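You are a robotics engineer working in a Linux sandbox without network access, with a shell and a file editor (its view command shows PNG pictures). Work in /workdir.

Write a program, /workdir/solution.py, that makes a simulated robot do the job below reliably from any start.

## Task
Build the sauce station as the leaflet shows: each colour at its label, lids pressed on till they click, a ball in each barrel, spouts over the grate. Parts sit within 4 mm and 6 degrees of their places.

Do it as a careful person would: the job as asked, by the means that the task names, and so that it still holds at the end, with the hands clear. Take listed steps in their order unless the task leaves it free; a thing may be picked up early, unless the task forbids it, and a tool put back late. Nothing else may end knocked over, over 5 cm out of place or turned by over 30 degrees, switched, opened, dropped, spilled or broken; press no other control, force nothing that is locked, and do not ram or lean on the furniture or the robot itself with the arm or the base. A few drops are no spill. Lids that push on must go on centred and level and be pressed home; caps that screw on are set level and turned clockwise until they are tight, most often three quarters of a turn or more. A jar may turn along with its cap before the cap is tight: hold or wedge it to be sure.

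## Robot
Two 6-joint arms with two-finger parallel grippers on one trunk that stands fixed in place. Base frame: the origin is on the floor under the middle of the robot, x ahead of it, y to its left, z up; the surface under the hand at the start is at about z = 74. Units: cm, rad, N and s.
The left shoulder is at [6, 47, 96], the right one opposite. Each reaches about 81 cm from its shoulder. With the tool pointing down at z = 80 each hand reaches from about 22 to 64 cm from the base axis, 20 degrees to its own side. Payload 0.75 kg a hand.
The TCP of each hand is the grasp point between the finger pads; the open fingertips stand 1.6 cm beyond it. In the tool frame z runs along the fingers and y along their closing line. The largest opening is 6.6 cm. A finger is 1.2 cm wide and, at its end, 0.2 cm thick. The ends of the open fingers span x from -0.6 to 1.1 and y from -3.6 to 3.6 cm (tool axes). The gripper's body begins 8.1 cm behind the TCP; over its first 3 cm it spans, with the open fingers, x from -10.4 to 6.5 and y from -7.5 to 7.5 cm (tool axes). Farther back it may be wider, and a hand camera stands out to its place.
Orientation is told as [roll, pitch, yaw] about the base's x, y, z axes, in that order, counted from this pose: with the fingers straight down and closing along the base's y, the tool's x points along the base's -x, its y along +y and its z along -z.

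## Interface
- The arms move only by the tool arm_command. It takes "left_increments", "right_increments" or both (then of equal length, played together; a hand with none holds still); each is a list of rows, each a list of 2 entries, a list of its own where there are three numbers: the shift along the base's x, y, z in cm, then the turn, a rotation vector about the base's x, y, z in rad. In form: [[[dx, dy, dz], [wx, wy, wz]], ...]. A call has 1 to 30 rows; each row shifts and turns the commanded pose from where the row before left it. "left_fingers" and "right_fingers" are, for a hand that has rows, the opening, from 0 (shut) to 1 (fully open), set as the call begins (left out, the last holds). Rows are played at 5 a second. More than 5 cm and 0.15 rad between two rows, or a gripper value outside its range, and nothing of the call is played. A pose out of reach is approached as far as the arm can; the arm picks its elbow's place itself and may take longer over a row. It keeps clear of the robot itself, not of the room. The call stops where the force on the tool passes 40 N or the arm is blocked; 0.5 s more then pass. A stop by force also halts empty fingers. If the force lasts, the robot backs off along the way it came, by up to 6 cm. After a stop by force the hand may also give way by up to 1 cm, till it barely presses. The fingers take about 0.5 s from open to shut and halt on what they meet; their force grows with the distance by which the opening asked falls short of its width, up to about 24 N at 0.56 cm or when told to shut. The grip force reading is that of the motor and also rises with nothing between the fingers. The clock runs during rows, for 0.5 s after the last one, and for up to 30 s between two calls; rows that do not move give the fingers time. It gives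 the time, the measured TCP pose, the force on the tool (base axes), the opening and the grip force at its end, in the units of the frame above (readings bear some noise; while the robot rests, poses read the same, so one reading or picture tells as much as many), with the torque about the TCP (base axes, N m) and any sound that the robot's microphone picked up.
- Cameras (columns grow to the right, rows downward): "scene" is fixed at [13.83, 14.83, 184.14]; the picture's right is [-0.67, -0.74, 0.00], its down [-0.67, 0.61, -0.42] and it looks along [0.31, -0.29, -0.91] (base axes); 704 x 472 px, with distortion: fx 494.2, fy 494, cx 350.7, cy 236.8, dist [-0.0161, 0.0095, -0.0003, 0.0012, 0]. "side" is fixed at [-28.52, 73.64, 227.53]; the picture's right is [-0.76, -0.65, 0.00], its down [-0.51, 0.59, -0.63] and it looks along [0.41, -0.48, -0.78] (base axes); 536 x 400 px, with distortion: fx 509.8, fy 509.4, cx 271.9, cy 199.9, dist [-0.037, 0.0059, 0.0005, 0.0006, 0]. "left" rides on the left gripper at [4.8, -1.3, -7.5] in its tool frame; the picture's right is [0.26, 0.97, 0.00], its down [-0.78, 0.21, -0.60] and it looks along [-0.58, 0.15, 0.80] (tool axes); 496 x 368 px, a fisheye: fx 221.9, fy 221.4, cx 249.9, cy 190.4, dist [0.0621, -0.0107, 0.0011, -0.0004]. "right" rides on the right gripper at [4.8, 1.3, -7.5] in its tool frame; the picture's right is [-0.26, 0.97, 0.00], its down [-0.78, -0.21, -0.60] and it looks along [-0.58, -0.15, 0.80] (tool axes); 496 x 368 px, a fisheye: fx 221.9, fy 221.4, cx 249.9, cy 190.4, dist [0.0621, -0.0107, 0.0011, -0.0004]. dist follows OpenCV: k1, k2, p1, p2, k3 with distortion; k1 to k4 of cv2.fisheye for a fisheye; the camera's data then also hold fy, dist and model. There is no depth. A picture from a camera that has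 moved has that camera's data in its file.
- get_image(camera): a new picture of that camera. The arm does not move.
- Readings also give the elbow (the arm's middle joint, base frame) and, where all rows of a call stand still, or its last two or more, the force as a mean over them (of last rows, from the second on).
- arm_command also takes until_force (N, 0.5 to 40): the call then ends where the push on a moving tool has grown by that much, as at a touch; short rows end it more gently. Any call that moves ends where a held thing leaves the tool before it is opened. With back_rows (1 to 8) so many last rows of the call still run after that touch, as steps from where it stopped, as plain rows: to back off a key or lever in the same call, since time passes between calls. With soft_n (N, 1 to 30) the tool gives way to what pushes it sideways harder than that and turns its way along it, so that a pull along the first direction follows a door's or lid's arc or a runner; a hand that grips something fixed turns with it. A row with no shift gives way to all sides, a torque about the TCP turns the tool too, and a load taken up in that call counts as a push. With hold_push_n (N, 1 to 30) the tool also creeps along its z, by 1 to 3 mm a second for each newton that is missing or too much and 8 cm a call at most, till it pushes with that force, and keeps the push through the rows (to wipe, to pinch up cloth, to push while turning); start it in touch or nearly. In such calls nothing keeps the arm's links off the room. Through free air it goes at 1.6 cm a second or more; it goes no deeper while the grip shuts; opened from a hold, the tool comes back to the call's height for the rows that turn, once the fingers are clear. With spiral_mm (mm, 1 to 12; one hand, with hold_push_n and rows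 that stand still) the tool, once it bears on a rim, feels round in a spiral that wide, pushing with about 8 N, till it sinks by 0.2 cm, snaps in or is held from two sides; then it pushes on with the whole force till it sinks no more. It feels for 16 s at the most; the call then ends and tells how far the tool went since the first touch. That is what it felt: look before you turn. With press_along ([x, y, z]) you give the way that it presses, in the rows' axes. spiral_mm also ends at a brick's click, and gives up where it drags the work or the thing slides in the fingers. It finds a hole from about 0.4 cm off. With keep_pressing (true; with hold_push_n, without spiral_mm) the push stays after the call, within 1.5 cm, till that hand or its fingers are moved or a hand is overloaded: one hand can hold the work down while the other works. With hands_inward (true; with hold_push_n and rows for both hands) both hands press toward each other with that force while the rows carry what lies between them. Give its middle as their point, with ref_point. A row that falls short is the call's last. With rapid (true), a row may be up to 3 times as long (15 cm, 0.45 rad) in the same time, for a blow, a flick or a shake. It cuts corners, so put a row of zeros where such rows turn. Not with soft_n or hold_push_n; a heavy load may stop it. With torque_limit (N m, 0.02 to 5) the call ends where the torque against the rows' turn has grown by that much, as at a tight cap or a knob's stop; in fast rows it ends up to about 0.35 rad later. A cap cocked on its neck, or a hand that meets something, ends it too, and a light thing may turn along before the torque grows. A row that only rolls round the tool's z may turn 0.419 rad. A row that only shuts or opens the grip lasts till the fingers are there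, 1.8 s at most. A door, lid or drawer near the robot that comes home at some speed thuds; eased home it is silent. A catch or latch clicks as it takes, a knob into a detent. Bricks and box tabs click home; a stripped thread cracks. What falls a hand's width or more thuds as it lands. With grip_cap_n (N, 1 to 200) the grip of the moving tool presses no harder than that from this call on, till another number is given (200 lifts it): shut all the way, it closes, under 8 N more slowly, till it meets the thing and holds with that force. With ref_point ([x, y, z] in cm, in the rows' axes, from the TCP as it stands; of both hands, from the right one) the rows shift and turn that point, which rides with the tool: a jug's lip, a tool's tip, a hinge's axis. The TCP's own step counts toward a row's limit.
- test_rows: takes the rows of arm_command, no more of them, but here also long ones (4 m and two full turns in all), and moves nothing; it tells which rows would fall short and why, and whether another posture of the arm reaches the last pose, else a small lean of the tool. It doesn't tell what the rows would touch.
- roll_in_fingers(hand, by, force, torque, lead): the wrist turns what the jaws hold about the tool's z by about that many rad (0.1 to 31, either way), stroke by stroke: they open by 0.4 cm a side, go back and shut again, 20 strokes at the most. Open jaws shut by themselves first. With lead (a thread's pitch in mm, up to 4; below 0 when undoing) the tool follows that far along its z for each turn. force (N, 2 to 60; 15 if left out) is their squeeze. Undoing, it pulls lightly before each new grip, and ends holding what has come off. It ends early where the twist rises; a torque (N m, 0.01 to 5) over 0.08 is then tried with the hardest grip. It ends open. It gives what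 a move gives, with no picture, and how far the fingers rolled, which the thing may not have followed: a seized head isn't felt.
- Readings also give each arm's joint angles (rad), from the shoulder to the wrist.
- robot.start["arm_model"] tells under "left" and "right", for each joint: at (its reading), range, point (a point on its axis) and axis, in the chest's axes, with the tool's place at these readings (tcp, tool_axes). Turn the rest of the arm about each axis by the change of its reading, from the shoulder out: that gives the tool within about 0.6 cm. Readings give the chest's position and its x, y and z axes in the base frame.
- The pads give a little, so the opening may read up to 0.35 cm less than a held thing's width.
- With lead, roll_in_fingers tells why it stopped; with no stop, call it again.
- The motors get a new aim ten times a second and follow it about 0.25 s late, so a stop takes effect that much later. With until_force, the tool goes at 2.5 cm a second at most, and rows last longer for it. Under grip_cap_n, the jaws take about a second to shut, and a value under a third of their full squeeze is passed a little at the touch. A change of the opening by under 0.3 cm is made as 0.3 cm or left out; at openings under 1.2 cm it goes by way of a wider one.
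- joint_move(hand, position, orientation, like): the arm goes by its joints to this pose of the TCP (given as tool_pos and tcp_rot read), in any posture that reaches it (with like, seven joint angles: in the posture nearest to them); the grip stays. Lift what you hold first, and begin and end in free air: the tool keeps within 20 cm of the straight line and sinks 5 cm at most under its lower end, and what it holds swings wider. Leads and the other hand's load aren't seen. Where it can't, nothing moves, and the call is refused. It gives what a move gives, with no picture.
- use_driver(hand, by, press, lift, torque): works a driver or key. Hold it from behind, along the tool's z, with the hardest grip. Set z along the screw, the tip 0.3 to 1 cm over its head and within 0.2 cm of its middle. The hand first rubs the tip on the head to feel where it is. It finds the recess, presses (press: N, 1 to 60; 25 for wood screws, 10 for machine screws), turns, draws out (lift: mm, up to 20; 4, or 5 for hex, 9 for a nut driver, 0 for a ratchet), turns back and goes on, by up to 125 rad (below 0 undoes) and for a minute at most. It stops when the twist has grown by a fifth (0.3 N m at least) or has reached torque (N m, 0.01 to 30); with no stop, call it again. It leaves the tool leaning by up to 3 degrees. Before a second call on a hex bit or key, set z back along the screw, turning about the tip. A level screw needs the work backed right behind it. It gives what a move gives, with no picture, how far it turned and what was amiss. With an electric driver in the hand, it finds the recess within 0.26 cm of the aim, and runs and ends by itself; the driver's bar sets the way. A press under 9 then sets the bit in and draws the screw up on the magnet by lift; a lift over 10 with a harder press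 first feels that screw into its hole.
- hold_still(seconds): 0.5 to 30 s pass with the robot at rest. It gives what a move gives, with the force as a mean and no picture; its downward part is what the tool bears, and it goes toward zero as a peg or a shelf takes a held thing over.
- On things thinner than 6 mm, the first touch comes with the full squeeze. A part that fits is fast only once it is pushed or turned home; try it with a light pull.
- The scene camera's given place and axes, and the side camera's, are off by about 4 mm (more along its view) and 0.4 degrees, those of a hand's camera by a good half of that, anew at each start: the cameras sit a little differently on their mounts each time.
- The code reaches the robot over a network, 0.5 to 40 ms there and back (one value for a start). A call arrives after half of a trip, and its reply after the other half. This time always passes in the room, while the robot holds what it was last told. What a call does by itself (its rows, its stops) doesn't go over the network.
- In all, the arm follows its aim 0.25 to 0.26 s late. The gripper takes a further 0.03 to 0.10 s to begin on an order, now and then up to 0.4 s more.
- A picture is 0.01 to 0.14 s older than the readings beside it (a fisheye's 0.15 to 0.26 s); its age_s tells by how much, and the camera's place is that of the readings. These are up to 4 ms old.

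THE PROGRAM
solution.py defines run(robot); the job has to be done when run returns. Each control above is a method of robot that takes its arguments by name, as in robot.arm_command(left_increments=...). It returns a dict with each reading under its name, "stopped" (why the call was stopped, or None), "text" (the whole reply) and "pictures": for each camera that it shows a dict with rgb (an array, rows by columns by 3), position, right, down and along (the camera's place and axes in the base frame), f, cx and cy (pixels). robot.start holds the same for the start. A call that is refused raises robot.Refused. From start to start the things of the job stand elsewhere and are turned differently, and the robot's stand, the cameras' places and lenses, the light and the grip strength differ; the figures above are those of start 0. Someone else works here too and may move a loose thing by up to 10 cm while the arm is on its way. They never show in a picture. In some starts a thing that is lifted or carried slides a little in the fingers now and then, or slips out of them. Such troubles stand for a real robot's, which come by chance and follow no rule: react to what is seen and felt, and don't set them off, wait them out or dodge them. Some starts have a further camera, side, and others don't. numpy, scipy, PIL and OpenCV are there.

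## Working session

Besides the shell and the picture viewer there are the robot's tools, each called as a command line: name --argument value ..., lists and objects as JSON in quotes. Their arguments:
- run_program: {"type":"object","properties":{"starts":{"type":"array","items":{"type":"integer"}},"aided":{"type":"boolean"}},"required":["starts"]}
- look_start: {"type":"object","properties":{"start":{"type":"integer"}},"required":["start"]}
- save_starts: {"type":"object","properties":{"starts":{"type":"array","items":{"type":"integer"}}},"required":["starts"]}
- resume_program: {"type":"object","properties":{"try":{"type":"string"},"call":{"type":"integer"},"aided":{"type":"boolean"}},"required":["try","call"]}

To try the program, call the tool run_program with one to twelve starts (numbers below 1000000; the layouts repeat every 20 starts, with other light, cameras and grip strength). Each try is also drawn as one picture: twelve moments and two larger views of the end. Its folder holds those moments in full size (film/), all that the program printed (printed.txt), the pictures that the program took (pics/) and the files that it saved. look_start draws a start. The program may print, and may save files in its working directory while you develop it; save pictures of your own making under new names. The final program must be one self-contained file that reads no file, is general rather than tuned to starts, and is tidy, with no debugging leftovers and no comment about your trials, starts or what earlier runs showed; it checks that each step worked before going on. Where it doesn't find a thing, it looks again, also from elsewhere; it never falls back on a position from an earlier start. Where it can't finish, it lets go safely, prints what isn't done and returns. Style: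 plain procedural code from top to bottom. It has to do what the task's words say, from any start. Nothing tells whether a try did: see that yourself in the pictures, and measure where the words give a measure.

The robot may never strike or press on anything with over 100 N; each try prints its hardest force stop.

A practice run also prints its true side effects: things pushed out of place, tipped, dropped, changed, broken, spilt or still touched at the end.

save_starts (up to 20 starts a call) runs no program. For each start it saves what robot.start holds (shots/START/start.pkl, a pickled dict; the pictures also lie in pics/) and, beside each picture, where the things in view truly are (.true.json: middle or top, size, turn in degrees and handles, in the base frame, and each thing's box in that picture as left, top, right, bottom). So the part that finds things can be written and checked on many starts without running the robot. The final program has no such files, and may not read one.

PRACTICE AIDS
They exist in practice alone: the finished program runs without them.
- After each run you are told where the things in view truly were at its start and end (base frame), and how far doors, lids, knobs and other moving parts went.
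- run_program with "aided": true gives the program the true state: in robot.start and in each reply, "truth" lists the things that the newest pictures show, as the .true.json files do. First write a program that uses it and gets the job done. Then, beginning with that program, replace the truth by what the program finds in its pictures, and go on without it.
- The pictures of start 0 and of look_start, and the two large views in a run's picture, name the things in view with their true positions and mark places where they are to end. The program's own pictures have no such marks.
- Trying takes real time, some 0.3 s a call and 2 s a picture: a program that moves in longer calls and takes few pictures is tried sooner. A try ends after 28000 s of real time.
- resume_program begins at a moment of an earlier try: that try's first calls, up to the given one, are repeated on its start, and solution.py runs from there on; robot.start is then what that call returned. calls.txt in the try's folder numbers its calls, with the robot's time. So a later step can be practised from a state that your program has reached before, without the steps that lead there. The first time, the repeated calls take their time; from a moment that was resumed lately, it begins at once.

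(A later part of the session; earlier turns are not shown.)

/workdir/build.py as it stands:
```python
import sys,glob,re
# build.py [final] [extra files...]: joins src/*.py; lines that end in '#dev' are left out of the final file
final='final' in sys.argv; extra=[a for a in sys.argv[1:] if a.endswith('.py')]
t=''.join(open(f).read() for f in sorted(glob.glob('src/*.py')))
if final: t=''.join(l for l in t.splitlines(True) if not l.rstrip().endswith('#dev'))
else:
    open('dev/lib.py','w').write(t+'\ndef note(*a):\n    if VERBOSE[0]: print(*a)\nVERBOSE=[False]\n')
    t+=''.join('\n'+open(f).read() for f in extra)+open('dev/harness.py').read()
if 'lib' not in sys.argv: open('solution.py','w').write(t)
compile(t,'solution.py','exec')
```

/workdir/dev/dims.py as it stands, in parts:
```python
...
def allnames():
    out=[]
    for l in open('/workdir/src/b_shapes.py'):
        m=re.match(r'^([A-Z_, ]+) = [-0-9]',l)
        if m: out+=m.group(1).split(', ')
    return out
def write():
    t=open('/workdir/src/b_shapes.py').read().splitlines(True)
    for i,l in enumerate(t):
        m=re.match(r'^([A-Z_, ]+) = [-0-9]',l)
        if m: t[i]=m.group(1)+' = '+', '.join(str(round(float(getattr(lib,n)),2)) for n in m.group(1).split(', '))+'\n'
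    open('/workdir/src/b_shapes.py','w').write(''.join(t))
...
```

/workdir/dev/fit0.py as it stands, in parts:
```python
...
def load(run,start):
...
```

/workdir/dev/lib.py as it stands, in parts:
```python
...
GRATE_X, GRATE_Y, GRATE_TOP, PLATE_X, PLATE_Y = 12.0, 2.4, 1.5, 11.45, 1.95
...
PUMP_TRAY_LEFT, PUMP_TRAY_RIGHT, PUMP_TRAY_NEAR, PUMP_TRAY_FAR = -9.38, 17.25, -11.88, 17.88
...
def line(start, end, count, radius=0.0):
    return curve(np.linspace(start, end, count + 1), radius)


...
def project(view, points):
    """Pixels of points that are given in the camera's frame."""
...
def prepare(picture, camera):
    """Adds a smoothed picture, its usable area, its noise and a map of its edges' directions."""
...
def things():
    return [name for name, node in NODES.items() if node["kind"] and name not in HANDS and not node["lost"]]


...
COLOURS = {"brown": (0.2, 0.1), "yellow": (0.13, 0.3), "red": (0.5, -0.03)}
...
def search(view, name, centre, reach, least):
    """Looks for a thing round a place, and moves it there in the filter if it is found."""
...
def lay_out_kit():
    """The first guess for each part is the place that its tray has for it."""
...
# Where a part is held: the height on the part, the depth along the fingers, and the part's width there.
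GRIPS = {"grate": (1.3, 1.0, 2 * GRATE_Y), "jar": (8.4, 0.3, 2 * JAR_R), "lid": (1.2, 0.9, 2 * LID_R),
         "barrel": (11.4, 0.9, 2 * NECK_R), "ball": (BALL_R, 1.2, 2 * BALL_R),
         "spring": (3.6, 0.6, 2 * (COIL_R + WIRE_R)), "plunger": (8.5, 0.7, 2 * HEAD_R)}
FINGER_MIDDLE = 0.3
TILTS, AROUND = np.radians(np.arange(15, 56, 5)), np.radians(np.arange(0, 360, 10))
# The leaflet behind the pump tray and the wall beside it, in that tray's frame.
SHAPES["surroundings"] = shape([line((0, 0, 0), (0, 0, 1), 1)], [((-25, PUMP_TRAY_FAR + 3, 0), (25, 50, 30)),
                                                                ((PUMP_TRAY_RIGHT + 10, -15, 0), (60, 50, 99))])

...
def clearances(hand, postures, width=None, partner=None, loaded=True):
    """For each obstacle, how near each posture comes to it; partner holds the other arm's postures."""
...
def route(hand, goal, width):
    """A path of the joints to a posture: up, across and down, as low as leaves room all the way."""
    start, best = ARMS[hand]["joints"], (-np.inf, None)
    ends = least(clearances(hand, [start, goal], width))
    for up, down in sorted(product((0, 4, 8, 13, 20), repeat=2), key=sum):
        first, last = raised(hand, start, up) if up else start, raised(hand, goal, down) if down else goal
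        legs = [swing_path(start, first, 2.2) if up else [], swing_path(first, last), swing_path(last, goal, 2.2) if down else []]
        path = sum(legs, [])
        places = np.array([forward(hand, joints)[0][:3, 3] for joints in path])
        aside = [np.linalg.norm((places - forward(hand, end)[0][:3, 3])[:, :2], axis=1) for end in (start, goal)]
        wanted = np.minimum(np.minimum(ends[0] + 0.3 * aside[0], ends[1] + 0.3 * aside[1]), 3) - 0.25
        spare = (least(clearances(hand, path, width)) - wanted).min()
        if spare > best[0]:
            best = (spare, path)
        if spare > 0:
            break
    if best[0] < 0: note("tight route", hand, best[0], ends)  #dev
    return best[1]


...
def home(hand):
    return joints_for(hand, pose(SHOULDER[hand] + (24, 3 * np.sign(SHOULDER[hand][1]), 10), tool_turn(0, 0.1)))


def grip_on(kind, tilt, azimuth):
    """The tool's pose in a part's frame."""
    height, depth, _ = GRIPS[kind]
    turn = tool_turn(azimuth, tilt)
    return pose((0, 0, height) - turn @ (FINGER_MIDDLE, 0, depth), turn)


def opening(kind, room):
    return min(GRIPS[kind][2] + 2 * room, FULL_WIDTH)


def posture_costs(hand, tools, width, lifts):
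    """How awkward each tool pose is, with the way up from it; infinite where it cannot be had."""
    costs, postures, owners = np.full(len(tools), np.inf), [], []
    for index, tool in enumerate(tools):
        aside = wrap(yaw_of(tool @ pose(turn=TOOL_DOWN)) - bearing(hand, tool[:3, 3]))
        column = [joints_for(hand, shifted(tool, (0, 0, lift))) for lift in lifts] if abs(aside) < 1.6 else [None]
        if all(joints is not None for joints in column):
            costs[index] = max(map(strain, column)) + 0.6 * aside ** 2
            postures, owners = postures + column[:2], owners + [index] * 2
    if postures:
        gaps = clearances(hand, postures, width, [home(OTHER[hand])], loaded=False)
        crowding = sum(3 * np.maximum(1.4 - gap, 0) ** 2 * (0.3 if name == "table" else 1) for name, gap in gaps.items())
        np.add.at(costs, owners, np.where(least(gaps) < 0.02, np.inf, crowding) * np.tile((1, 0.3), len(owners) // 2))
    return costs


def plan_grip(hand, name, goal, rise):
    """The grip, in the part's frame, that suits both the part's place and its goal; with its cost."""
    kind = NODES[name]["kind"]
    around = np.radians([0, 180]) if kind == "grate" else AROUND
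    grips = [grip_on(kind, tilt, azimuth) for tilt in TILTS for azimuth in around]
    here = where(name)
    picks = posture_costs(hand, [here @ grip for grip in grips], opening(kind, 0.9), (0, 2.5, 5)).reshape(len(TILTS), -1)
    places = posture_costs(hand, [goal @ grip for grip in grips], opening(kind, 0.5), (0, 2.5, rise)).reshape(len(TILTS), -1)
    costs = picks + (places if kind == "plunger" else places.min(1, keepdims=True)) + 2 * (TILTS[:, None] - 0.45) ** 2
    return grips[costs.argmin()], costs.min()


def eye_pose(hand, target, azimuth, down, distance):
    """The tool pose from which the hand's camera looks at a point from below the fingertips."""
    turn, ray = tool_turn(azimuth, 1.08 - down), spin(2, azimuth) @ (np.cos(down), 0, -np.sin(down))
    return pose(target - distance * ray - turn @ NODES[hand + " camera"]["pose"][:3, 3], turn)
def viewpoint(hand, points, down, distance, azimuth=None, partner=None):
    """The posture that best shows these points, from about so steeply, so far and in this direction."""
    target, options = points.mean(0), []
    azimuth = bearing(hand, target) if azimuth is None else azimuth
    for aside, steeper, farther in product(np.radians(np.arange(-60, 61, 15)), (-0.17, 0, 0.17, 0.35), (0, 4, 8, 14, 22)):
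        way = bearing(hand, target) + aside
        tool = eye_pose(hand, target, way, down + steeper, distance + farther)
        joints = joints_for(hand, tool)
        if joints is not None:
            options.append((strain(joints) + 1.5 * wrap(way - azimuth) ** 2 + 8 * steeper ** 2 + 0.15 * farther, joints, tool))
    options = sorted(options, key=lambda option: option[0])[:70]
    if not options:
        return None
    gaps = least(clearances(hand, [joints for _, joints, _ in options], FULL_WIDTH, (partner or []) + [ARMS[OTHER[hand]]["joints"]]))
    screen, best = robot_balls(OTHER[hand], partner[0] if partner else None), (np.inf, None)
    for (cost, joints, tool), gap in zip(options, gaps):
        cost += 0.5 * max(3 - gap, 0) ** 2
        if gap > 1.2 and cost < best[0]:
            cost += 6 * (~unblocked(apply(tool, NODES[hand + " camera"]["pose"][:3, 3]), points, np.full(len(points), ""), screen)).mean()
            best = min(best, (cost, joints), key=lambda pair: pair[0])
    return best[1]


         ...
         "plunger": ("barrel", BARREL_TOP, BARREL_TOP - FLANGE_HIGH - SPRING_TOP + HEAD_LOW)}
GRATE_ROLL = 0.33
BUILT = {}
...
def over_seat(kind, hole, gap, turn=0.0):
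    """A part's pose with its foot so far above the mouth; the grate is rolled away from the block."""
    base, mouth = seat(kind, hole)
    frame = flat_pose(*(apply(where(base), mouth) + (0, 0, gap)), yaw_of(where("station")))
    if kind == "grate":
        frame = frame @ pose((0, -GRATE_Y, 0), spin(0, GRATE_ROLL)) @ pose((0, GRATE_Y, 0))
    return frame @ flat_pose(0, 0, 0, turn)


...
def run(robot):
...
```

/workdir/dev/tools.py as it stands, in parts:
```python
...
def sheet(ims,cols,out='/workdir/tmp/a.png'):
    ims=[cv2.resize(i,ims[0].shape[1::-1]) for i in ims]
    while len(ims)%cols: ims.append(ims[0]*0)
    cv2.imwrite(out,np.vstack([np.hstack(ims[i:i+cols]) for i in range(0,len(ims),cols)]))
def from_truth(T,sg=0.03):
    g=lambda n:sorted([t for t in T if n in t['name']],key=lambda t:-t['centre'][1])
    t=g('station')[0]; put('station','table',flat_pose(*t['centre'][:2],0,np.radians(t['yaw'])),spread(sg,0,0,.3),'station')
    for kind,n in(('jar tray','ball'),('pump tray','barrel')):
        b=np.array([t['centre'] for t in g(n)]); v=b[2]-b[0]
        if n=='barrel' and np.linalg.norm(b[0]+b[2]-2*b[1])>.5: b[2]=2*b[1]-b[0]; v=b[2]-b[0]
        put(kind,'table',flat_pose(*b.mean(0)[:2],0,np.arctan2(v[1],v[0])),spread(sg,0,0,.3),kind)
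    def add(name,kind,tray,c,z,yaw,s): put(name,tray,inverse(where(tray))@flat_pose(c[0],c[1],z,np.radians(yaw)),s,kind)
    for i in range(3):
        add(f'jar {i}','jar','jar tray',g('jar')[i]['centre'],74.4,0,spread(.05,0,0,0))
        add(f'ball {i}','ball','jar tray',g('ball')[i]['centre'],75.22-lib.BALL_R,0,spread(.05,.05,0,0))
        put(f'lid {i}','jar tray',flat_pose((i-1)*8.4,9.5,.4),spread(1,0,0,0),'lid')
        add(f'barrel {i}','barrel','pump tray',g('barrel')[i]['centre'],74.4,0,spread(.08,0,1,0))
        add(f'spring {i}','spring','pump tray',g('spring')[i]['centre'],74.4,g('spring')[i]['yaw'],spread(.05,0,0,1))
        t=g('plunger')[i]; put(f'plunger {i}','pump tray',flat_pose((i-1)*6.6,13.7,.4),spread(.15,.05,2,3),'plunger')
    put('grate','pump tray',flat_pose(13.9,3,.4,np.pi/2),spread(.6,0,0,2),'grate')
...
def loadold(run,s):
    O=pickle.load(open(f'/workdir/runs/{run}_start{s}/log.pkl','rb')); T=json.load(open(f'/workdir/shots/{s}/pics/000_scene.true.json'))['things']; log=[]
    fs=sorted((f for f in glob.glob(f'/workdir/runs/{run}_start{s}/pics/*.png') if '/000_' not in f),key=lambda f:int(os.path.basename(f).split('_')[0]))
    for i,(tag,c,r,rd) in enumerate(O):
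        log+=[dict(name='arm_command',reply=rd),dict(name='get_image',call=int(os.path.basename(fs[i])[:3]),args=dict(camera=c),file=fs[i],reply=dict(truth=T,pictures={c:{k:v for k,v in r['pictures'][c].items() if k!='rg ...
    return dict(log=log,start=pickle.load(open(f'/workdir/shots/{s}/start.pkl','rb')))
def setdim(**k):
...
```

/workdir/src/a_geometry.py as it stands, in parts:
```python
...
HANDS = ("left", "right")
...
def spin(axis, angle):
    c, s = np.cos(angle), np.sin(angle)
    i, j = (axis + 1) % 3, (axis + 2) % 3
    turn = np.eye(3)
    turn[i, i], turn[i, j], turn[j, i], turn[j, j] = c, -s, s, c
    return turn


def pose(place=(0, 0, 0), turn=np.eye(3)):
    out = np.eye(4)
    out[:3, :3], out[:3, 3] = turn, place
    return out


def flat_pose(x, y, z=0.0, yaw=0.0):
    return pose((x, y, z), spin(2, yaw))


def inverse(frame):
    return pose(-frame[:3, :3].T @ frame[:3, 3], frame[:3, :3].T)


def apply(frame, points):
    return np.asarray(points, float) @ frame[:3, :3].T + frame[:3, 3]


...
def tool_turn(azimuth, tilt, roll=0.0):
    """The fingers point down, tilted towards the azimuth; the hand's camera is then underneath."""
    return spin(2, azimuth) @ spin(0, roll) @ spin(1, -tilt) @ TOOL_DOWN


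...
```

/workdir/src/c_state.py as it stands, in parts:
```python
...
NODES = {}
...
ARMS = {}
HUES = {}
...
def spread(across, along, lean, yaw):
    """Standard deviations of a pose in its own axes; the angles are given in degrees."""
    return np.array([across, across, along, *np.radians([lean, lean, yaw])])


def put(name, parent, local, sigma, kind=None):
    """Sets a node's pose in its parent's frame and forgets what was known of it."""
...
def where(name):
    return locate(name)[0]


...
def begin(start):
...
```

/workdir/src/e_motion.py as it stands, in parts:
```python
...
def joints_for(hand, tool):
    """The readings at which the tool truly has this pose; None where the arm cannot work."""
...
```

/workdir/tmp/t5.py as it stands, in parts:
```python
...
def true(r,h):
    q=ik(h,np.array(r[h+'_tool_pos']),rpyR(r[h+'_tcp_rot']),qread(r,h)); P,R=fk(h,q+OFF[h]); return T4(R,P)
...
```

```bash
cd /workdir && cat > dev/mock.py <<'E'
from tools import *
from scipy.spatial.transform import Rotation as Rot
# kinematic dry run: no pictures, exact motion; records the least clearance of each move
class Mock: pass
STAT={}
def follow_(robot,hand,path,width=None,free=True):
    if width is not None: ARMS[hand]['width']=width
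    ARMS[hand]['joints']=path[-1]; ARMS[hand]['aim']=path[-1]; STAT['rows']=STAT.get('rows',0)+len(path); return True
def play_(robot,hand,aims,width=None,rest=2,**o):
    if width is not None: ARMS[hand]['width']=width
    return 'click'
def grip_(robot,hand,kind): ARMS[hand]['width']=GRIPS[kind][2]; return True
def look_(robot,camera,names=None):
    STAT['pics']=STAT.get('pics',0)+1
    for n in things(): NODES[n]['sure']=True
    return {'report':{}}
def install():
    lib.follow=follow_; lib.play=play_; lib.grip=grip_; lib.look=look_; lib.match=lambda v,n:0.9; lib.review=lambda v:[]
def layout(s,station=None):
    st=pickle.load(open(f'/workdir/shots/{s}/start.pkl','rb')); begin(st); BUILT.clear(); STAT.clear()
    T=sum((json.load(open(f))['things'] for f in sorted(glob.glob(f'/workdir/shots/{s}/pics/000_*.true.json'))),[])
    T=list({(t['name'],tuple(t['centre'])):t for t in T}.values())
    g=lambda n:np.array(sorted([t['centre'] for t in T if n in t['name']],key=lambda c:-c[1]))
    t=[t for t in T if 'station' in t['name']][0]
    put('station','table',flat_pose(*(station[:2] if station else t['centre'][:2]),0,np.radians(station[2] if station else t['yaw'])),spread(.1,0,0,.3),'station')
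    b=g('ball'); v=b[-1]-b[0]; put('jar tray','table',flat_pose(*b.mean(0)[:2],0,np.arctan2(v[1],v[0])),spread(.1,0,0,.3),'jar tray')
    b=g('barrel'); v=b[1]-b[0]; put('pump tray','table',flat_pose(*b[1][:2],0,np.arctan2(v[1],v[0])),spread(.1,0,0,.3),'pump tray')
    lay_out_kit()
    for h in HANDS: ARMS[h]['joints']=home(h); ARMS[h]['aim']=home(h); ARMS[h]['width']=6.6
    for k in('jar','lid','plunger','label'):
        for i,c in enumerate(COLOURS.values()): HUES[f'{k} {i}']=[np.array(c)]
E
cat > tmp/t3.py <<'E'
from mock import *
install(); layout(18); lib.survey=lambda r:True; lib.begin=lambda s:None
def note(*a):
    if a[0] in('plan','place','tight route','no viewpoint'): print(*[np.round(x,2) if not isinstance(x,str) else x for x in a],end=' | ')
lib.note=note
m=Mock(); m.start=None; t=time.time(); run(m); print(time.time()-t,STAT)
E
./py tmp/t3.py
```

```text
plan grate inf 15.0 | plan grate inf 15.0 | plan grate inf 15.0 | Not done: grate
0.2706770896911621 {'rows': 29, 'pics': 1}
```

```bash
cd /workdir && cat > tmp/t4.py <<'E'
from mock import *
install(); layout(18,(42,0,-50))
for roll in (0.2,0.33,0.45,0.55):
  lib.GRATE_ROLL=roll
  for tilt in np.radians([15,30,45]):
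    for nm,fr,room in (('pick',where('grate'),.9),('place',over_seat('grate',1,-.34),.3)):
      for az in (0,np.pi):
        q=joints_for('right',fr@grip_on('grate',tilt,az))
        if q is not None and (nm=='place' or roll==.2):
            g=clearances('right',[q],opening('grate',room),loaded=False); print(roll,np.degrees(tilt).round(),nm,az,q,{k:round(v[0],2) for k,v in g.items() if v[0]<1.4})
E
./py tmp/t4.py
```

```text
0.2 15.0 pick 0 [-0.12  0.32  2.34  0.05  0.22 -0.09] {'table': np.float64(0.62), 'pump tray': np.float64(0.74), 'barrel 2': np.float64(-1.61), 'grate': np.float64(0.87)}
0.2 15.0 place 0 [ 1.05  0.83  1.27 -0.38  0.99  2.15] {'table': np.float64(1.31), 'station': np.float64(-0.32)}
0.2 15.0 place 3.141592653589793 [ 0.85  0.75  1.43  0.33  0.76 -1.66] {'table': np.float64(1.31), 'station': np.float64(-0.32)}
0.2 30.0 place 0 [ 1.14  0.94  1.1  -0.59  1.22  2.31] {'table': np.float64(1.26), 'station': np.float64(-0.74)}
0.2 30.0 place 3.141592653589793 [ 0.75  0.78  1.43  0.72  0.84 -2.04] {'table': np.float64(1.26), 'station': np.float64(-0.74)}
0.2 45.0 place 0 [ 1.2   1.12  0.87 -0.76  1.49  2.36] {'table': np.float64(1.25), 'station': np.float64(-1.15)}
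0.2 45.0 place 3.141592653589793 [ 0.66  0.87  1.39  0.99  1.01 -2.3 ] {'table': np.float64(1.25), 'station': np.float64(-1.15)}
0.33 15.0 place 0 [ 1.07  0.76  1.43 -0.51  0.81  2.31] {'table': np.float64(1.22), 'station': np.float64(0.09)}
0.33 15.0 place 3.141592653589793 [ 0.86  0.68  1.58  0.4   0.55 -1.76] {'table': np.float64(1.22), 'station': np.float64(0.09)}
0.33 30.0 place 0 [ 1.16  0.87  1.26 -0.7   1.09  2.48] {'table': np.float64(1.18), 'station': np.float64(0.04)}
0.33 30.0 place 3.141592653589793 [ 0.75  0.73  1.57  0.87  0.68 -2.25] {'table': np.float64(1.18), 'station': np.float64(0.04)}
0.33 45.0 place 0 [ 1.22  1.04  1.04 -0.83  1.38  2.53] {'table': np.float64(1.17), 'station': np.float64(-0.24)}
0.33 45.0 place 3.141592653589793 [ 0.66  0.82  1.51  1.12  0.92 -2.52] {'table': np.float64(1.17), 'station': np.float64(-0.24)}
0.45 15.0 place 0 [ 1.09  0.71  1.55 -0.69  0.68  2.53] {'table': np.float64(1.13), 'station': np.float64(0.03)}
0.45 15.0 place 3.141592653589793 [ 0.87  0.64  1.7   0.53  0.37 -1.91] {'table': np.float64(1.13), 'station': np.float64(0.03)}
0.45 30.0 place 0 [ 1.18  0.83  1.39 -0.83  0.99  2.67] {'table': np.float64(1.09), 'station': np.float64(-0.01)}
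0.45 30.0 place 3.141592653589793 [ 0.76  0.69  1.68  1.08  0.57 -2.52] {'table': np.float64(1.09), 'station': np.float64(-0.01)}
0.45 45.0 place 0 [ 1.24  0.99  1.16 -0.92  1.3   2.7 ] {'table': np.float64(1.08), 'station': np.float64(-0.02)}
0.45 45.0 place 3.141592653589793 [ 0.66  0.79  1.6   1.26  0.85 -2.74] {'table': np.float64(1.08), 'station': np.float64(-0.02)}
0.55 15.0 place 0 [ 1.11  0.68  1.65 -0.9   0.6   2.76] {'table': np.float64(1.05), 'station': np.float64(0.01)}
0.55 15.0 place 3.141592653589793 [ 0.88  0.61  1.79  0.82  0.22 -2.22] {'table': np.float64(1.05), 'station': np.float64(0.01)}
```

```bash
cd /workdir && cat > dev/ed.py <<'E'
def sub(f,a,b,n=1):
    f='/workdir/src/'+f+'.py' if '/' not in f else f
    t=open(f).read(); assert a in t,(f,a); assert n==0 or t.count(a)==n,(f,a,t.count(a)); open(f,'w').write(t.replace(a,b))
def swap(f,name,new):
    """replace a whole top-level function"""
    import re
    f='/workdir/src/'+f+'.py'; t=open(f).read(); a=t.index('def '+name+'('); m=re.search(r'\n\n\n(?=\S)',t[a:]); b=a+m.start()+1 if m else len(t)
    open(f,'w').write(t[:a]+new.strip('\n')+'\n'+t[b:] if new else t[:a]+t[b+2:])
E
./py - <<'E'
from ed import *
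swap('g_plan','grip_on','''
def grip_on(kind, tilt, azimuth, along=0.0):
    """The tool's pose in a part's frame."""
    height, depth, _ = GRIPS[kind]
    turn = tool_turn(azimuth, tilt)
    return pose((along, 0, height) - turn @ (FINGER_MIDDLE, 0, depth), turn)
''')
swap('g_plan','plan_grip','''
def plan_grip(hand, name, goal, rise):
    """The grip, in the part's frame, that suits both the part's place and its goal; with its cost."""
    kind, here = NODES[name]["kind"], where(name)
    if kind == "grate":
        ways, around = np.array(list(product(TILTS - 0.35, (-2.5, -1.2, 0, 1.2, 2.5)))), (0, np.pi)
    else:
        ways, around = np.c_[TILTS, 0 * TILTS], AROUND
    grips = [grip_on(kind, tilt, azimuth, along * np.cos(azimuth)) for tilt, along in ways for azimuth in around]
    picks = posture_costs(hand, [here @ grip for grip in grips], opening(kind, 0.8), (0, 2.5, 5)).reshape(len(ways), -1)
    places = posture_costs(hand, [goal @ grip for grip in grips], opening(kind, 0.4), (0, 2.5, rise)).reshape(len(ways), -1)
    costs = picks + (places if kind == "plunger" else places.min(1, keepdims=True))
    costs += ((ways - (0.4 * (kind != "grate"), 0)) ** 2 @ (2, 0.15))[:, None]
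    return grips[costs.argmin()], costs.min()
''')
sub('g_plan','np.arange(15, 56, 5)','np.arange(0, 56, 5)')
sub('g_plan','if abs(aside) < 1.6','if abs(aside) < 1.9')
sub('g_plan','"grate": (1.3, 1.0,','"grate": (1.3, 1.05,')
sub('i_job','GRATE_ROLL = 0.33','GRATE_ROLL = 0.28')
sub('i_job','pose((0, -GRATE_Y, 0), spin(0, GRATE_ROLL))','pose((0, -GRATE_Y - 0.1, 0.2), spin(0, GRATE_ROLL))')
sub('i_job','opening(kind, 0.5)','opening(kind, 0.4)',0)
sub('i_job','opening(kind, 0.9)','opening(kind, 0.8)',0)
E
python build.py lib; cat > tmp/t3.py <<'E'
from mock import *
install(); lib.survey=lambda r:True; b=lib.begin; lib.begin=lambda s:None
def note(*a):
    if a[0]=='plan': print(f'{a[1][:2]}{a[1][-1]} {a[2]:.1f}/{a[3]:.0f}',end=' ')
    if a[0] in('tight route','no viewpoint'): print(*[np.round(x,2) if not isinstance(x,str) else x for x in a],end=' | ')
lib.note=note
for a in sys.argv[1:]:
    a=eval(a); layout(*a); print(a)
    m=Mock(); m.start=None; t=time.time(); run(m); print(round(time.time()-t),STAT)
E
./py tmp/t3.py "18,None" "18,(42,0,-50)" "5,(44,0,-90)"
```

```text
(18, None)
gre 18.5/0 tight route right -3.83 [2.44 0.46] | ja2 3.2/35 ja1 3.1/25 ja0 2.9/20 li2 6.4/35 li1 6.2/25 li0 6.2/15 ba0 4.5/30 ba2 3.7/15 ba1 3.4/0 ba2 6.4/35 ba1 5.9/25 ba0 5.8/15 sp0 2.4/30 sp1 2.1/5 sp2 1.7/0 pl2 6.4/30 pl1 4.7/25 pl0 4.3/30 24 {'rows': 2411, 'pics': 216}
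(18, (42, 0, -50))
gre 12.2/0 tight route right -1.1 [3.25 1.19] | ja2 3.1/35 ja1 3.0/20 ja0 2.9/15 li2 inf/0 li2 inf/0 li2 inf/0 Not done: lid
5 {'rows': 455, 'pics': 48}
(5, (44, 0, -90))
gre 11.5/0 no viewpoint left | ja2 3.1/40 ja1 3.0/30 ja0 2.8/25 li2 6.2/35 li1 5.6/20 li0 5.6/15 ba0 4.9/45 ba1 4.0/25 ba2 3.6/10 ba2 6.4/35 ba1 5.3/20 ba0 4.5/5 sp0 2.3/40 sp1 1.8/20 sp2 1.5/10 pl0 10.5/40 pl1 4.6/40 pl2 3.8/30 20 {'rows': 2101, 'pics': 215}
```

```bash
cd /workdir && ./py - <<'E'
from ed import *
sub('g_plan','''    options = sorted(options, key=lambda option: option[0])[:70]
    if not options:
        return None
''','''    if not options:
        return None
    options.sort(key=lambda option: option[0])
''')
sub('g_plan','note("tight route", hand, best[0], ends)','note("tight route", hand, best[0], ends, {k: round(float(v.min()), 1) for k, v in clearances(hand, best[1], width).items() if v.min() < 1})')
E
python build.py lib; sed -i 's/np.round(x,2) if not isinstance(x,str) else x/np.round(x,2) if not isinstance(x,(str,dict)) else x/' tmp/t3.py; ./py tmp/t3.py "18,None" "5,(44,0,-90)" "5,(44,0,-50)"
```

```text
(18, None)
gre 18.5/0 tight route right -3.83 [2.44 0.46] {'surroundings': -1.1, 'left': -0.5} | ja2 3.2/35 ja1 3.1/25 ja0 2.9/20 li2 6.4/35 li1 6.2/25 li0 6.2/15 ba0 4.5/30 ba2 3.7/15 ba1 3.4/0 ba2 6.4/35 ba1 5.9/25 ba0 5.8/15 sp0 2.4/30 sp1 2.1/5 sp2 1.7/0 pl2 6.4/30 pl1 4.7/25 pl0 4.3/30 27 {'rows': 2402, 'pics': 216}
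(5, (44, 0, -90))
gre 11.5/0 ja2 3.1/40 tight route left -0.48 [2.88 4.02] {} | ja1 3.0/30 ja0 2.8/25 li2 6.2/35 li1 5.6/20 li0 5.6/15 ba0 4.9/45 ba1 4.0/25 ba2 3.6/10 ba2 6.4/35 ba1 5.3/20 ba0 4.5/5 sp0 2.3/40 sp1 1.8/20 sp2 1.5/10 pl0 10.5/40 pl1 4.6/40 pl2 3.8/30 26 {'rows': 2154, 'pics': 216}
(5, (44, 0, -50))
gre 12.3/0 ja2 3.1/40 ja1 3.0/30 ja0 2.9/20 li2 6.2/35 li1 5.6/15 li0 5.6/15 ba0 4.3/35 ba1 4.1/30 ba2 4.0/25 ba2 6.4/35 ba1 4.9/15 ba0 4.4/0 sp0 2.0/30 sp1 1.9/25 sp2 1.9/20 pl0 4.0/40 pl1 3.9/35 pl2 3.7/30 24 {'rows': 1990, 'pics': 216}
```

```bash
cd /workdir && cat > tmp/t5.py <<'E'
from mock import *
ims=[]
for s in (0,2,5,9,13,18):
    layout(s); st=pickle.load(open(f'/workdir/shots/{s}/start.pkl','rb')); v=prepare(st['pictures']['scene'],'scene'); im=v['rgb'][...,::-1].copy()
    C=inverse(where('scene camera'))@where('pump tray')
    P=lambda p:tuple(project(v,apply(C,p)).round().astype(int).tolist())
    for y in (20,25,30): cv2.line(im,P((-25,y,0)),P((25,y,0)),(255,255,0),1)
    for x in (-20,0,20): cv2.line(im,P((x,20,0)),P((x,30,0)),(255,255,0),1)
    cv2.line(im,P((-25,35,25)),P((25,35,25)),(0,0,255),1)
    cv2.line(im,P((27,-15,0)),P((27,40,0)),(0,255,0),1)
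    c=P((0,22,8)); ims.append(cv2.resize(cv2.copyMakeBorder(im,300,300,300,300,0)[c[1]+170:c[1]+430,c[0]+170:c[0]+430],(420,420)))
sheet(ims,3)
E
./py tmp/t5.py
```

```text
(no output)
```

View /workdir/tmp/a.png

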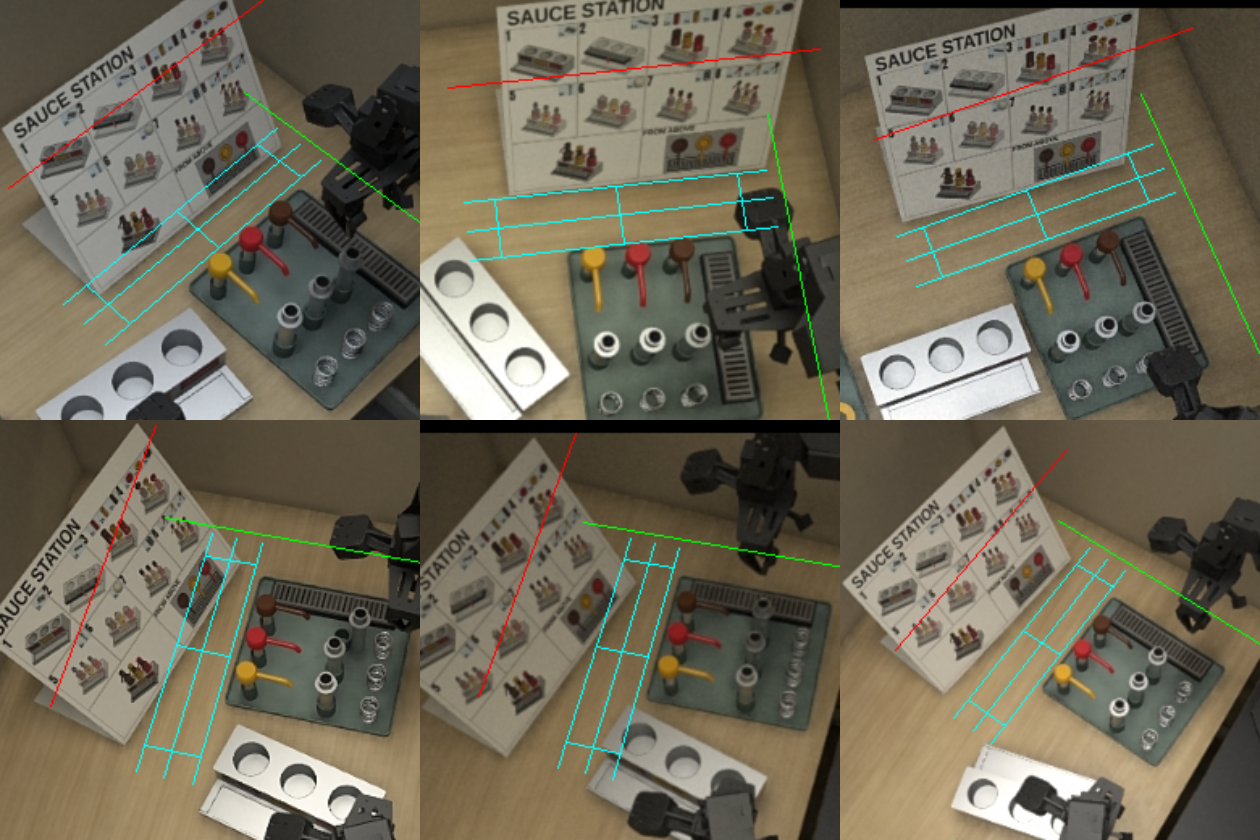

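```bash
cd /workdir && ./py - <<'E'
from ed import *
sub('g_plan','''[((-25, PUMP_TRAY_FAR + 3, 0), (25, 50, 30)),
                                                                ((PUMP_TRAY_RIGHT + 10, -15, 0), (60, 50, 99))])''','''[((-20, 24, 0), (25, 55, 12)), ((-20, 28, 0), (25, 55, 32)),
                                                                ((29, -15, 0), (60, 55, 99))])''')
E
python build.py; ./py tmp/t3.py "18,None"
```

```text
(18, None)
gre 11.4/0 tight route right -0.39 [3.25 1.19] {'left': 0.5} | ja2 3.2/35 ja1 3.1/25 ja0 2.9/20 li2 6.4/35 li1 6.2/25 li0 6.2/15 ba0 4.5/30 ba2 3.7/15 ba1 3.4/0 ba2 6.4/35 ba1 5.9/25 ba0 5.8/15 sp0 2.4/30 sp1 2.1/5 sp2 1.7/0 pl2 6.4/30 pl1 4.2/15 pl0 4.1/10 23 {'rows': 2361, 'pics': 216}
```

run_program --starts '[38,58]' --aided true

```text
start 38: the program ran to its end; ended at 966 s after 625 calls; force stops 2, the hardest at 41 N; side effects: pumps ball2 on the floor; pumps head2 is still touched; picture: runs/009_start38/film.png
truly, at the start (base frame, cm): sauce station middle [45.2, -7.6, 77.3], turned 12.0 degrees; brown sauce jar middle [48.8, 12.5, 79.4], turned -90.0 degrees; pump barrel middle [38.5, -30.1, 80.4], turned -95.0 degrees; valve ball middle [29.8, 28.2, 75.2], turned -90.0 degrees; pump spring middle [31.0, -30.0, 76.6], turned -95.0 degrees; brown plunger middle [48.0, -44.1, 79.1], turned -95.0 degrees; yellow sauce jar middle [48.8, 29.9, 79.4], turned -90.0 degrees; pump barrel middle [38.0, -36.7, 80.4], turned -95.0 degrees; valve ball middle [29.8, 21.2, 75.2], turned -90.0 degrees; pump spring middle [30.5, -36.4, 76.6], turned -95.0 degrees; yellow plunger middle [49.1, -30.9, 79.1], turned -95.0 degrees; red sauce jar middle [48.8, 21.2, 79.4], turned -90.0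 degrees; pump barrel middle [37.5, -43.3, 80.4], turned -95.0 degrees; valve ball middle [29.8, 14.2, 75.2], turned -90.0 degrees; pump spring middle [30.0, -42.8, 76.6], turned -95.0 degrees; red plunger middle [48.6, -37.5, 79.1], turned -95.0 degrees
truly, at the end (base frame, cm): sauce station middle [45.5, -9.0, 77.3], turned 6.0 degrees; brown sauce jar middle [36.6, -7.0, 80.2], turned -105.0 degrees; pump barrel middle [44.7, -4.7, 81.6], turned -66.0 degrees; valve ball middle [36.9, -5.4, 76.4], turned 47.0 degrees; pump spring middle [40.6, 4.9, 75.7], turned 144.0 degrees; brown plunger middle [46.9, -44.6, 79.0], turned -91.0 degrees; yellow sauce jar middle [45.1, -5.8, 80.2], turned -92.0 degrees; pump barrel middle [52.1, 5.5, 76.1], turned -142.0 degrees; valve ball middle [44.7, -4.8, 77.6], turned 44.0 degrees; pump spring middle [44.7, -4.8, 88.0], turned -109.0 degrees; yellow plunger middle [46.6, -31.4, 79.0], turned -90.0 degrees; red sauce jar middle [53.7, -5.0, 80.2], turned -76.0 degrees; pump barrel middle [36.3, -44.9, 80.4], turned -94.0 degrees; valve ball middle [2.2, -36.6, 0.8], turned 94.0 degrees; pump spring middle [53.8, -13.1, 76.9], turned -173.0 degrees; red plunger middle [47.0, -37.6, 86.4], turned -94.0 degrees
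joints"]]).reshape(-1, 4)
             ~~~~~~~~~~~~^^^^^^^^^^^^^^^^^^^^^^^^^^^^^^^^^^^^^^^^^^^^^^^^^^^^^^^
  File "solution.py", line 1018, in loaded_balls
    load = [np.c_[apply(true_pose(hand, joints) @ NODES[name]["pose"], edges[:, :3]), edges[:, 6]] for joints in postures]
                        ~~~~~~~~~^^^^^^^^^^^^^^
  File "solution.py", line 1010, in true_pose
    return forward(hand, joints + NODES[hand + " joints"]["pose"])[0] @ NODES[hand]["pose"]
                         ~~~~~~~^~~~~~~~~~~~~~~~~~~~~~~~~~~~~~~~~
TypeError: unsupported operand type(s) for +: 'NoneType' and 'float'

calls 625 real 817 cpu 100

start 58: the program ran to its end; ended at 908 s after 577 calls; force stops 2, the hardest at 40 N; side effects: none; picture: runs/009_start58/film.png
truly, at the start (base frame, cm): sauce station middle [45.2, -7.6, 77.3], turned 12.0 degrees; brown sauce jar middle [48.8, 12.5, 79.4], turned -90.0 degrees; pump barrel middle [38.5, -30.1, 80.4], turned -95.0 degrees; valve ball middle [29.8, 28.2, 75.2], turned -90.0 degrees; pump spring middle [31.0, -30.0, 76.6], turned -95.0 degrees; brown plunger middle [48.0, -44.1, 79.1], turned -95.0 degrees; yellow sauce jar middle [48.8, 29.9, 79.4], turned -90.0 degrees; pump barrel middle [38.0, -36.7, 80.4], turned -95.0 degrees; valve ball middle [29.8, 21.2, 75.2], turned -90.0 degrees; pump spring middle [30.5, -36.4, 76.6], turned -95.0 degrees; yellow plunger middle [49.1, -30.9, 79.1], turned -95.0 degrees; red sauce jar middle [48.8, 21.2, 79.4], turned -90.0 degrees; pump barrel middle [37.5, -43.3, 80.4], turned -95.0 degrees; valve ball middle [29.8, 14.2, 75.2], turned -90.0 degrees; pump spring middle [30.0, -42.8, 76.6], turned -95.0 degrees; red plunger middle [48.6, -37.5, 79.1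], turned -95.0 degrees
truly, at the end (base frame, cm): sauce station middle [45.8, -8.3, 77.3], turned 8.0 degrees; brown sauce jar middle [36.8, -6.4, 80.2], turned -101.0 degrees; pump barrel middle [59.3, -24.7, 75.6], turned -167.0 degrees; pump spring middle [52.8, -2.8, 88.5], turned -136.0 degrees; brown plunger middle [48.2, -43.4, 79.0], turned -95.0 degrees; yellow sauce jar middle [45.3, -5.1, 80.2], turned -150.0 degrees; pump barrel middle [36.7, -6.4, 82.4], turned -76.0 degrees; pump spring middle [45.3, -5.1, 89.0], turned -111.0 degrees; yellow plunger middle [49.2, -30.1, 79.0], turned -98.0 degrees; red sauce jar middle [53.9, -4.0, 80.2], turned -57.0 degrees; pump barrel middle [45.3, -5.1, 82.5], turned -63.0 degrees; pump spring middle [30.1, -42.1, 76.6], turned -101.0 degrees; red plunger middle [48.6, -36.9, 79.0], turned -95.0 degrees; drip grate middle [46.6, -12.9, 76.1], turned 8.0 degrees; brown pump lid middle [36.8, -6.4, 85.4], turned 155.0 degrees; yellow pump lid middle [45.3, -5.1, 85.5], turned 124.0 degrees
Not done: plunger
calls 577 real 804 cpu 101
```

```bash
cd /workdir && ls runs | tail -4 && cut -c1-170 runs/009_start58/notes.txt | head -150
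```

```text
008_start36
008_start38
009_start38
009_start58
[6] search jar tray scene camera [0.97 0.97 0.97 0.97] [29.66 20.57 74.  ]
[6] search pump tray scene camera [0.68 0.68 0.68 0.68] [ 37.1  -36.96  74.  ]
[6] search station scene camera [0.73 0.73 0.73 0.73] [44.38 -8.14 74.  ]
[8] missing lid 0 0.13
[8] missing lid 1 -0.05
[8] search lid 0 left camera [0.9 0.9 0.9 0.9] [37.38 30.86 74.37]
[8] search lid 1 left camera [0.81 0.81 0.81 0.81] [35.49 20.87 74.37]
[17] {0: 'brown', 1: 'yellow', 2: 'red'}
[17] plan grate 11.95 10.05
[20] before grate 0.66
[22] before grate 0.63
[26] at grip [-0.04 -0.12 -0.32]
[27] grip grate 4.98
[30] lifted grate 0.61 4.94
[30] place grate 1 2.22
[33] tight route right -0.05 [3.15 1.34] {}
[37] align 2. [-0.43 -0.13  1.83] 16.4 [0.5958707332611084, 0.6206371188163757]
[42] align 0.5 [-0.01 -0.08  0.44] 16. [0.5917699337005615, 0.5862076878547668]
[44] lowered [ 0.    0.24 -0.  ] 0.46 [0.02 0.22 0.03]
[49] placed grate [0.6175161600112915, 0.6250688433647156] [ 0.02 -0.16  0.58] 0.85
[49] plan jar 1 3.25 35.
[52] before jar 1 0.48
[54] before jar 1 0.45
[56] at grip [ 0.06  0.05 -0.03]
[57] grip jar 5.36
[60] lifted jar 1 0.57 5.36
[60] place jar 1 2 0.91
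[66] align 2. [-0.18  0.23  1.91] 0.61 [0.6229822039604187, 0.7186901569366455]
[71] align 0.5 [0.12 0.01 0.78] 0.31 [0.5645575523376465, 0.6802877187728882]
[76] align 0.5 [ 0.01 -0.07  0.51] 0.22 [0.5741006135940552, 0.7108650207519531]
[78] entered [-0.15  0.13 -1.34] 0.73 [-0.14  0.11 -1.33]
[80] lowered [ 0.21 -0.1   0.8 ] 0.74 [ 0.21 -0.12  0.79]
[85] placed jar 1 [0.5311108827590942, 0.7875910997390747] [-0.01  0.05  0.76] 0.28
[85] plan jar 0 3.12 25.
[87] before jar 0 0.63
[89] before jar 0 0.58
[91] at grip [-0.02 -0.   -0.08]
[92] grip jar 5.28
[95] lifted jar 0 0.62 5.28
[95] place jar 0 1 1.13
[101] align 2. [0.14 0.02 2.  ] 0.27 [0.647816002368927, 0.7263458967208862]
[106] align 0.5 [-0.1   0.13  0.31] 0.51 [0.66002357006073, 0.6899885535240173]
[110] align 0.5 [0.02 0.02 0.52] 0.31 [0.6400182843208313, 0.6615927219390869]
[112] entered [-0.13  0.1  -1.4 ] 0.69 [-0.11  0.09 -1.4 ]
[114] lowered [ 0.2  -0.04  0.85] 0.68 [ 0.2  -0.05  0.84]
[119] placed jar 0 [0.6199387311935425, 0.7567811608314514] [-0.03  0.08  0.77] 0.7
[119] plan jar 2 2.88 25.
[121] before jar 2 0.55
[123] before jar 2 0.54
[125] at grip [0.01 0.04 0.04]
[126] grip jar 5.36
[129] lifted jar 2 0.59 5.36
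[129] place jar 2 0 1.07
[135] align 2. [ 0.   -0.06  2.08] 0.19 [0.6560933589935303, 0.5920240879058838]
[139] align 0.5 [-0.06  0.04  0.56] 0.23 [0.6328830718994141, 0.5801442265510559]
[141] entered [ 0.04  0.05 -1.15] 0.6 [ 0.06  0.05 -1.11]
[143] lowered [ 0.23 -0.05  0.69] 0.61 [ 0.27 -0.05  0.74]
[148] placed jar 2 [0.5361749529838562, 0.24040663242340088] [0.16 0.03 0.52] 1.59
[148] plan lid 0 6.82 35.
[151] before lid 0 0.76
[153] before lid 0 0.74
[158] at grip [-0.5  -0.21 -0.3 ]
[159] grip lid 5.51
[162] lifted lid 0 0.68 5.51
[162] place lid 0 2 1.4
[168] align 2. [-0.12  0.11  1.78] 0.54 [0.6507255434989929, 0.5871760845184326]
[173] align 0.5 [0.03 0.03 0.39] 0.26 [0.6719567179679871, 0.6435282230377197]
[175] lowered [ 0.01 -0.    0.13] 0.55 [0.   0.03 0.17]
[176] press 28 [-4.1  5.6 17.7] [-1.73  2.16 -4.77] 2, 120.5]
left joints allow a turn about the tool's z of: [2.967, -2.967]
chest position: [-0.04, 0.01, 95.99]
chest axes: [[1.0, 0.0, 0.0004], [0.0, 1.0, -0.0001], [-0.0004, 0.0001, 1.0]]
heard: snap
[178] pressed [-1.13  1.12 -3.28] None [-1.13  1.12 -3.28]
[183] placed lid 0 [0.07683656364679337, 0.13920380175113678] [ 0. -0.  0.] 0.01
[183] plan lid 2 5.99 25.
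[186] before lid 2 0.76
[188] before lid 2 0.72
[188] missing ball 2 0.39
[188] search ball 2 left camera [0.68 0.34 0.22 0.15] [29.49 13.82 74.57]
[190] at grip [-0.02 -0.02  0.02]
[191] grip lid 5.59
[194] lifted lid 2 0.65 5.59
[194] place lid 2 1 1.87
[200] align 2. [-0.12  0.04  2.04] 0.34 [0.6822279095649719, 0.6344331502914429]
[203] align 0.5 [-0.03 -0.03  0.52] 0.09 [0.6914448142051697, 0.6323326230049133]
[205] lowered [ 0.18 -0.35  0.73] 0.6 [ 0.18 -0.36  0.72]
[206] STOPPED stopped in row 13 (left hand): the held thing left the tool; the commanded pose is now the measured one
[207] press 28 [-6.1  7.7 -1.6] [-1.39  2.27 -4.95] 
[209] pressed [-0.32  1.17 -3.46] None [-0.27  1.19 -3.41]
[214] placed lid 2 [0.12110782414674759, 0.3881995677947998] [-0.15  0.2   0.23] 0.48
[214] plan lid 1 6.16 15.
[217] before lid 1 0.57
[219] before lid 1 0.65
[220] at grip [0.07 0.05 0.04]
[221] grip lid 5.51
[224] lifted lid 1 0.7 5.51
[224] place lid 1 0 1.84
[230] align 2. [0.27 0.27 2.25] 0.49 [0.6457302570343018, 0.5236351490020752]
[234] align 0.5 [-0.07 -0.02  0.51] 0.48 [0.6652693152427673, 0.46190014481544495]
[236] lowered [ 0.07 -0.26  0.69] 0.46 [ 0.09 -0.28  0.67]
[237] STOPPED stopped in row 12 (left hand): the force on the tool passed its limit at 40 N (the readings are from after the stop); the commanded pose is now the measured
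[238] press 28 [-4.7  7.9 -3.1] [-0.16  0.53 -0.25] 
[240] pressed [ 0.15 -0.1   0.45] 0.37 [ 0.18 -0.1   0.51]
[245] placed lid 1 [0.5254393815994263, 0.4021545648574829] [0.03 0.19 0.19] 1.23
[245] plan barrel 0 4.77 35.
[247] before barrel 0 0.67
[249] before barrel 0 0.62
[253] at grip [ 0.09 -0.04  0.01]
[254] grip barrel 2.28
[257] lifted barrel 0 0.6 2.32
[257] place barrel 0 2 2.03
[263] align 2. [-0.6   0.18  2.14] 2.12 [0.655789852142334, 0.1556936800479889]
[269] align 0.5 [-0.46  0.11  0.72] 0.7 [0.6932587623596191, 0.38934463262557983]
[274] align 0.5 [-0.14  0.1   0.67] 0.24 [0.6739701628684998, 0.43251776695251465]
[279] align 0.5 [0.12 0.24 0.93] 0.76 [0.6676133275032043, 0.42620354890823364]
[284] align 0.5 [-0.11  0.22  0.34] 0.53 [0.6580290198326111, 0.4788392186164856]
[289] entered [0.56 0.73 0.35] 0.24 [0.56 0.73 0.34]
[290] STOPPED stopped in row 14 (right hand): the force on the tool passed its limit at 40 N (the readings are from after the stop); the commanded pose is now the measure
[292] lowered [ 3.26  3.13 10.29] 0.04 [ 3.26  3.13 10.29]
[297] placed barrel 0 [None, 0.0407491959631443] [-0.  0.  0.] 0.
[297] plan barrel 2 3.87 15.
[300] before barrel 2 0.63
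[302] before barrel 2 0.55
[303] at grip [0.04 0.06 0.02]
[304] grip barrel 2.28
[307] lifted barrel 2 0.71 2.28
[307] place barrel 2 1 2.16
[313] align 2. [-0.13  0.07  1.85] 0.16 [0.6865848898887634, 0.18829302489757538]
[317] align 0.5 [ 0.15 -0.09  0.48] 0.33 [0.6659342646598816, 0.14177915453910828]
[322] align 0.5 [-0.2  -0.06  0.41] 0.37 [0.6805618405342102, 0.21302756667137146]
[327] align 0.5 [-0.06  0.08  0.66] 0.25 [0.6665524840354919, 0.1568652242422104]
[332] align 0.5 [-0.11 -0.03  0.54] 0.34 [0.6868844628334045, 0.22771115601062775]
[337] entered [ 0.04  0.14 -0.72] 0.15 [ 0.04  0.14 -0.72]
[339] lowered [0.32 0.54 0.86] 0.09 [0.32 0.54 0.86]
[344] placed barrel 2 [0.7507973313331604, 0.35235103964805603] [0.03 0.04 0.43] 3.02
[344] plan barrel 1 3.63 0.
[346] before barrel 1 0.7
[348] before barrel 1 0.64
[349] at grip [0.06 0.07 0.08]
[350] grip barrel 2.32
[353] lifted barrel 1 0.57 2.28
[353] place barrel 1 0 2.01
[359] align 2. [-0.21  0.24  1.88] 0.42 [0.6547380089759827, 0.24291202425956726]
[364] align 0.5 [ 0.05 -0.02  0.44] 0.12 [0.6515673995018005, 0.28096333146095276]
[366] entered [-0.01  0.04 -1.12] 0.22 [ 0.05  0.04 -1.12]
[368] lowered [0.29 0.18 0.18] 0.32 [0.29 0.21 0.11]
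[373] placed barrel 1 [0.7196775078773499, 0.37154948711395264] [ 0.33 -0.08 -0.03] 2.51
[373] plan ball 2 6.38 35.
[375] before ball 2 0.09
```

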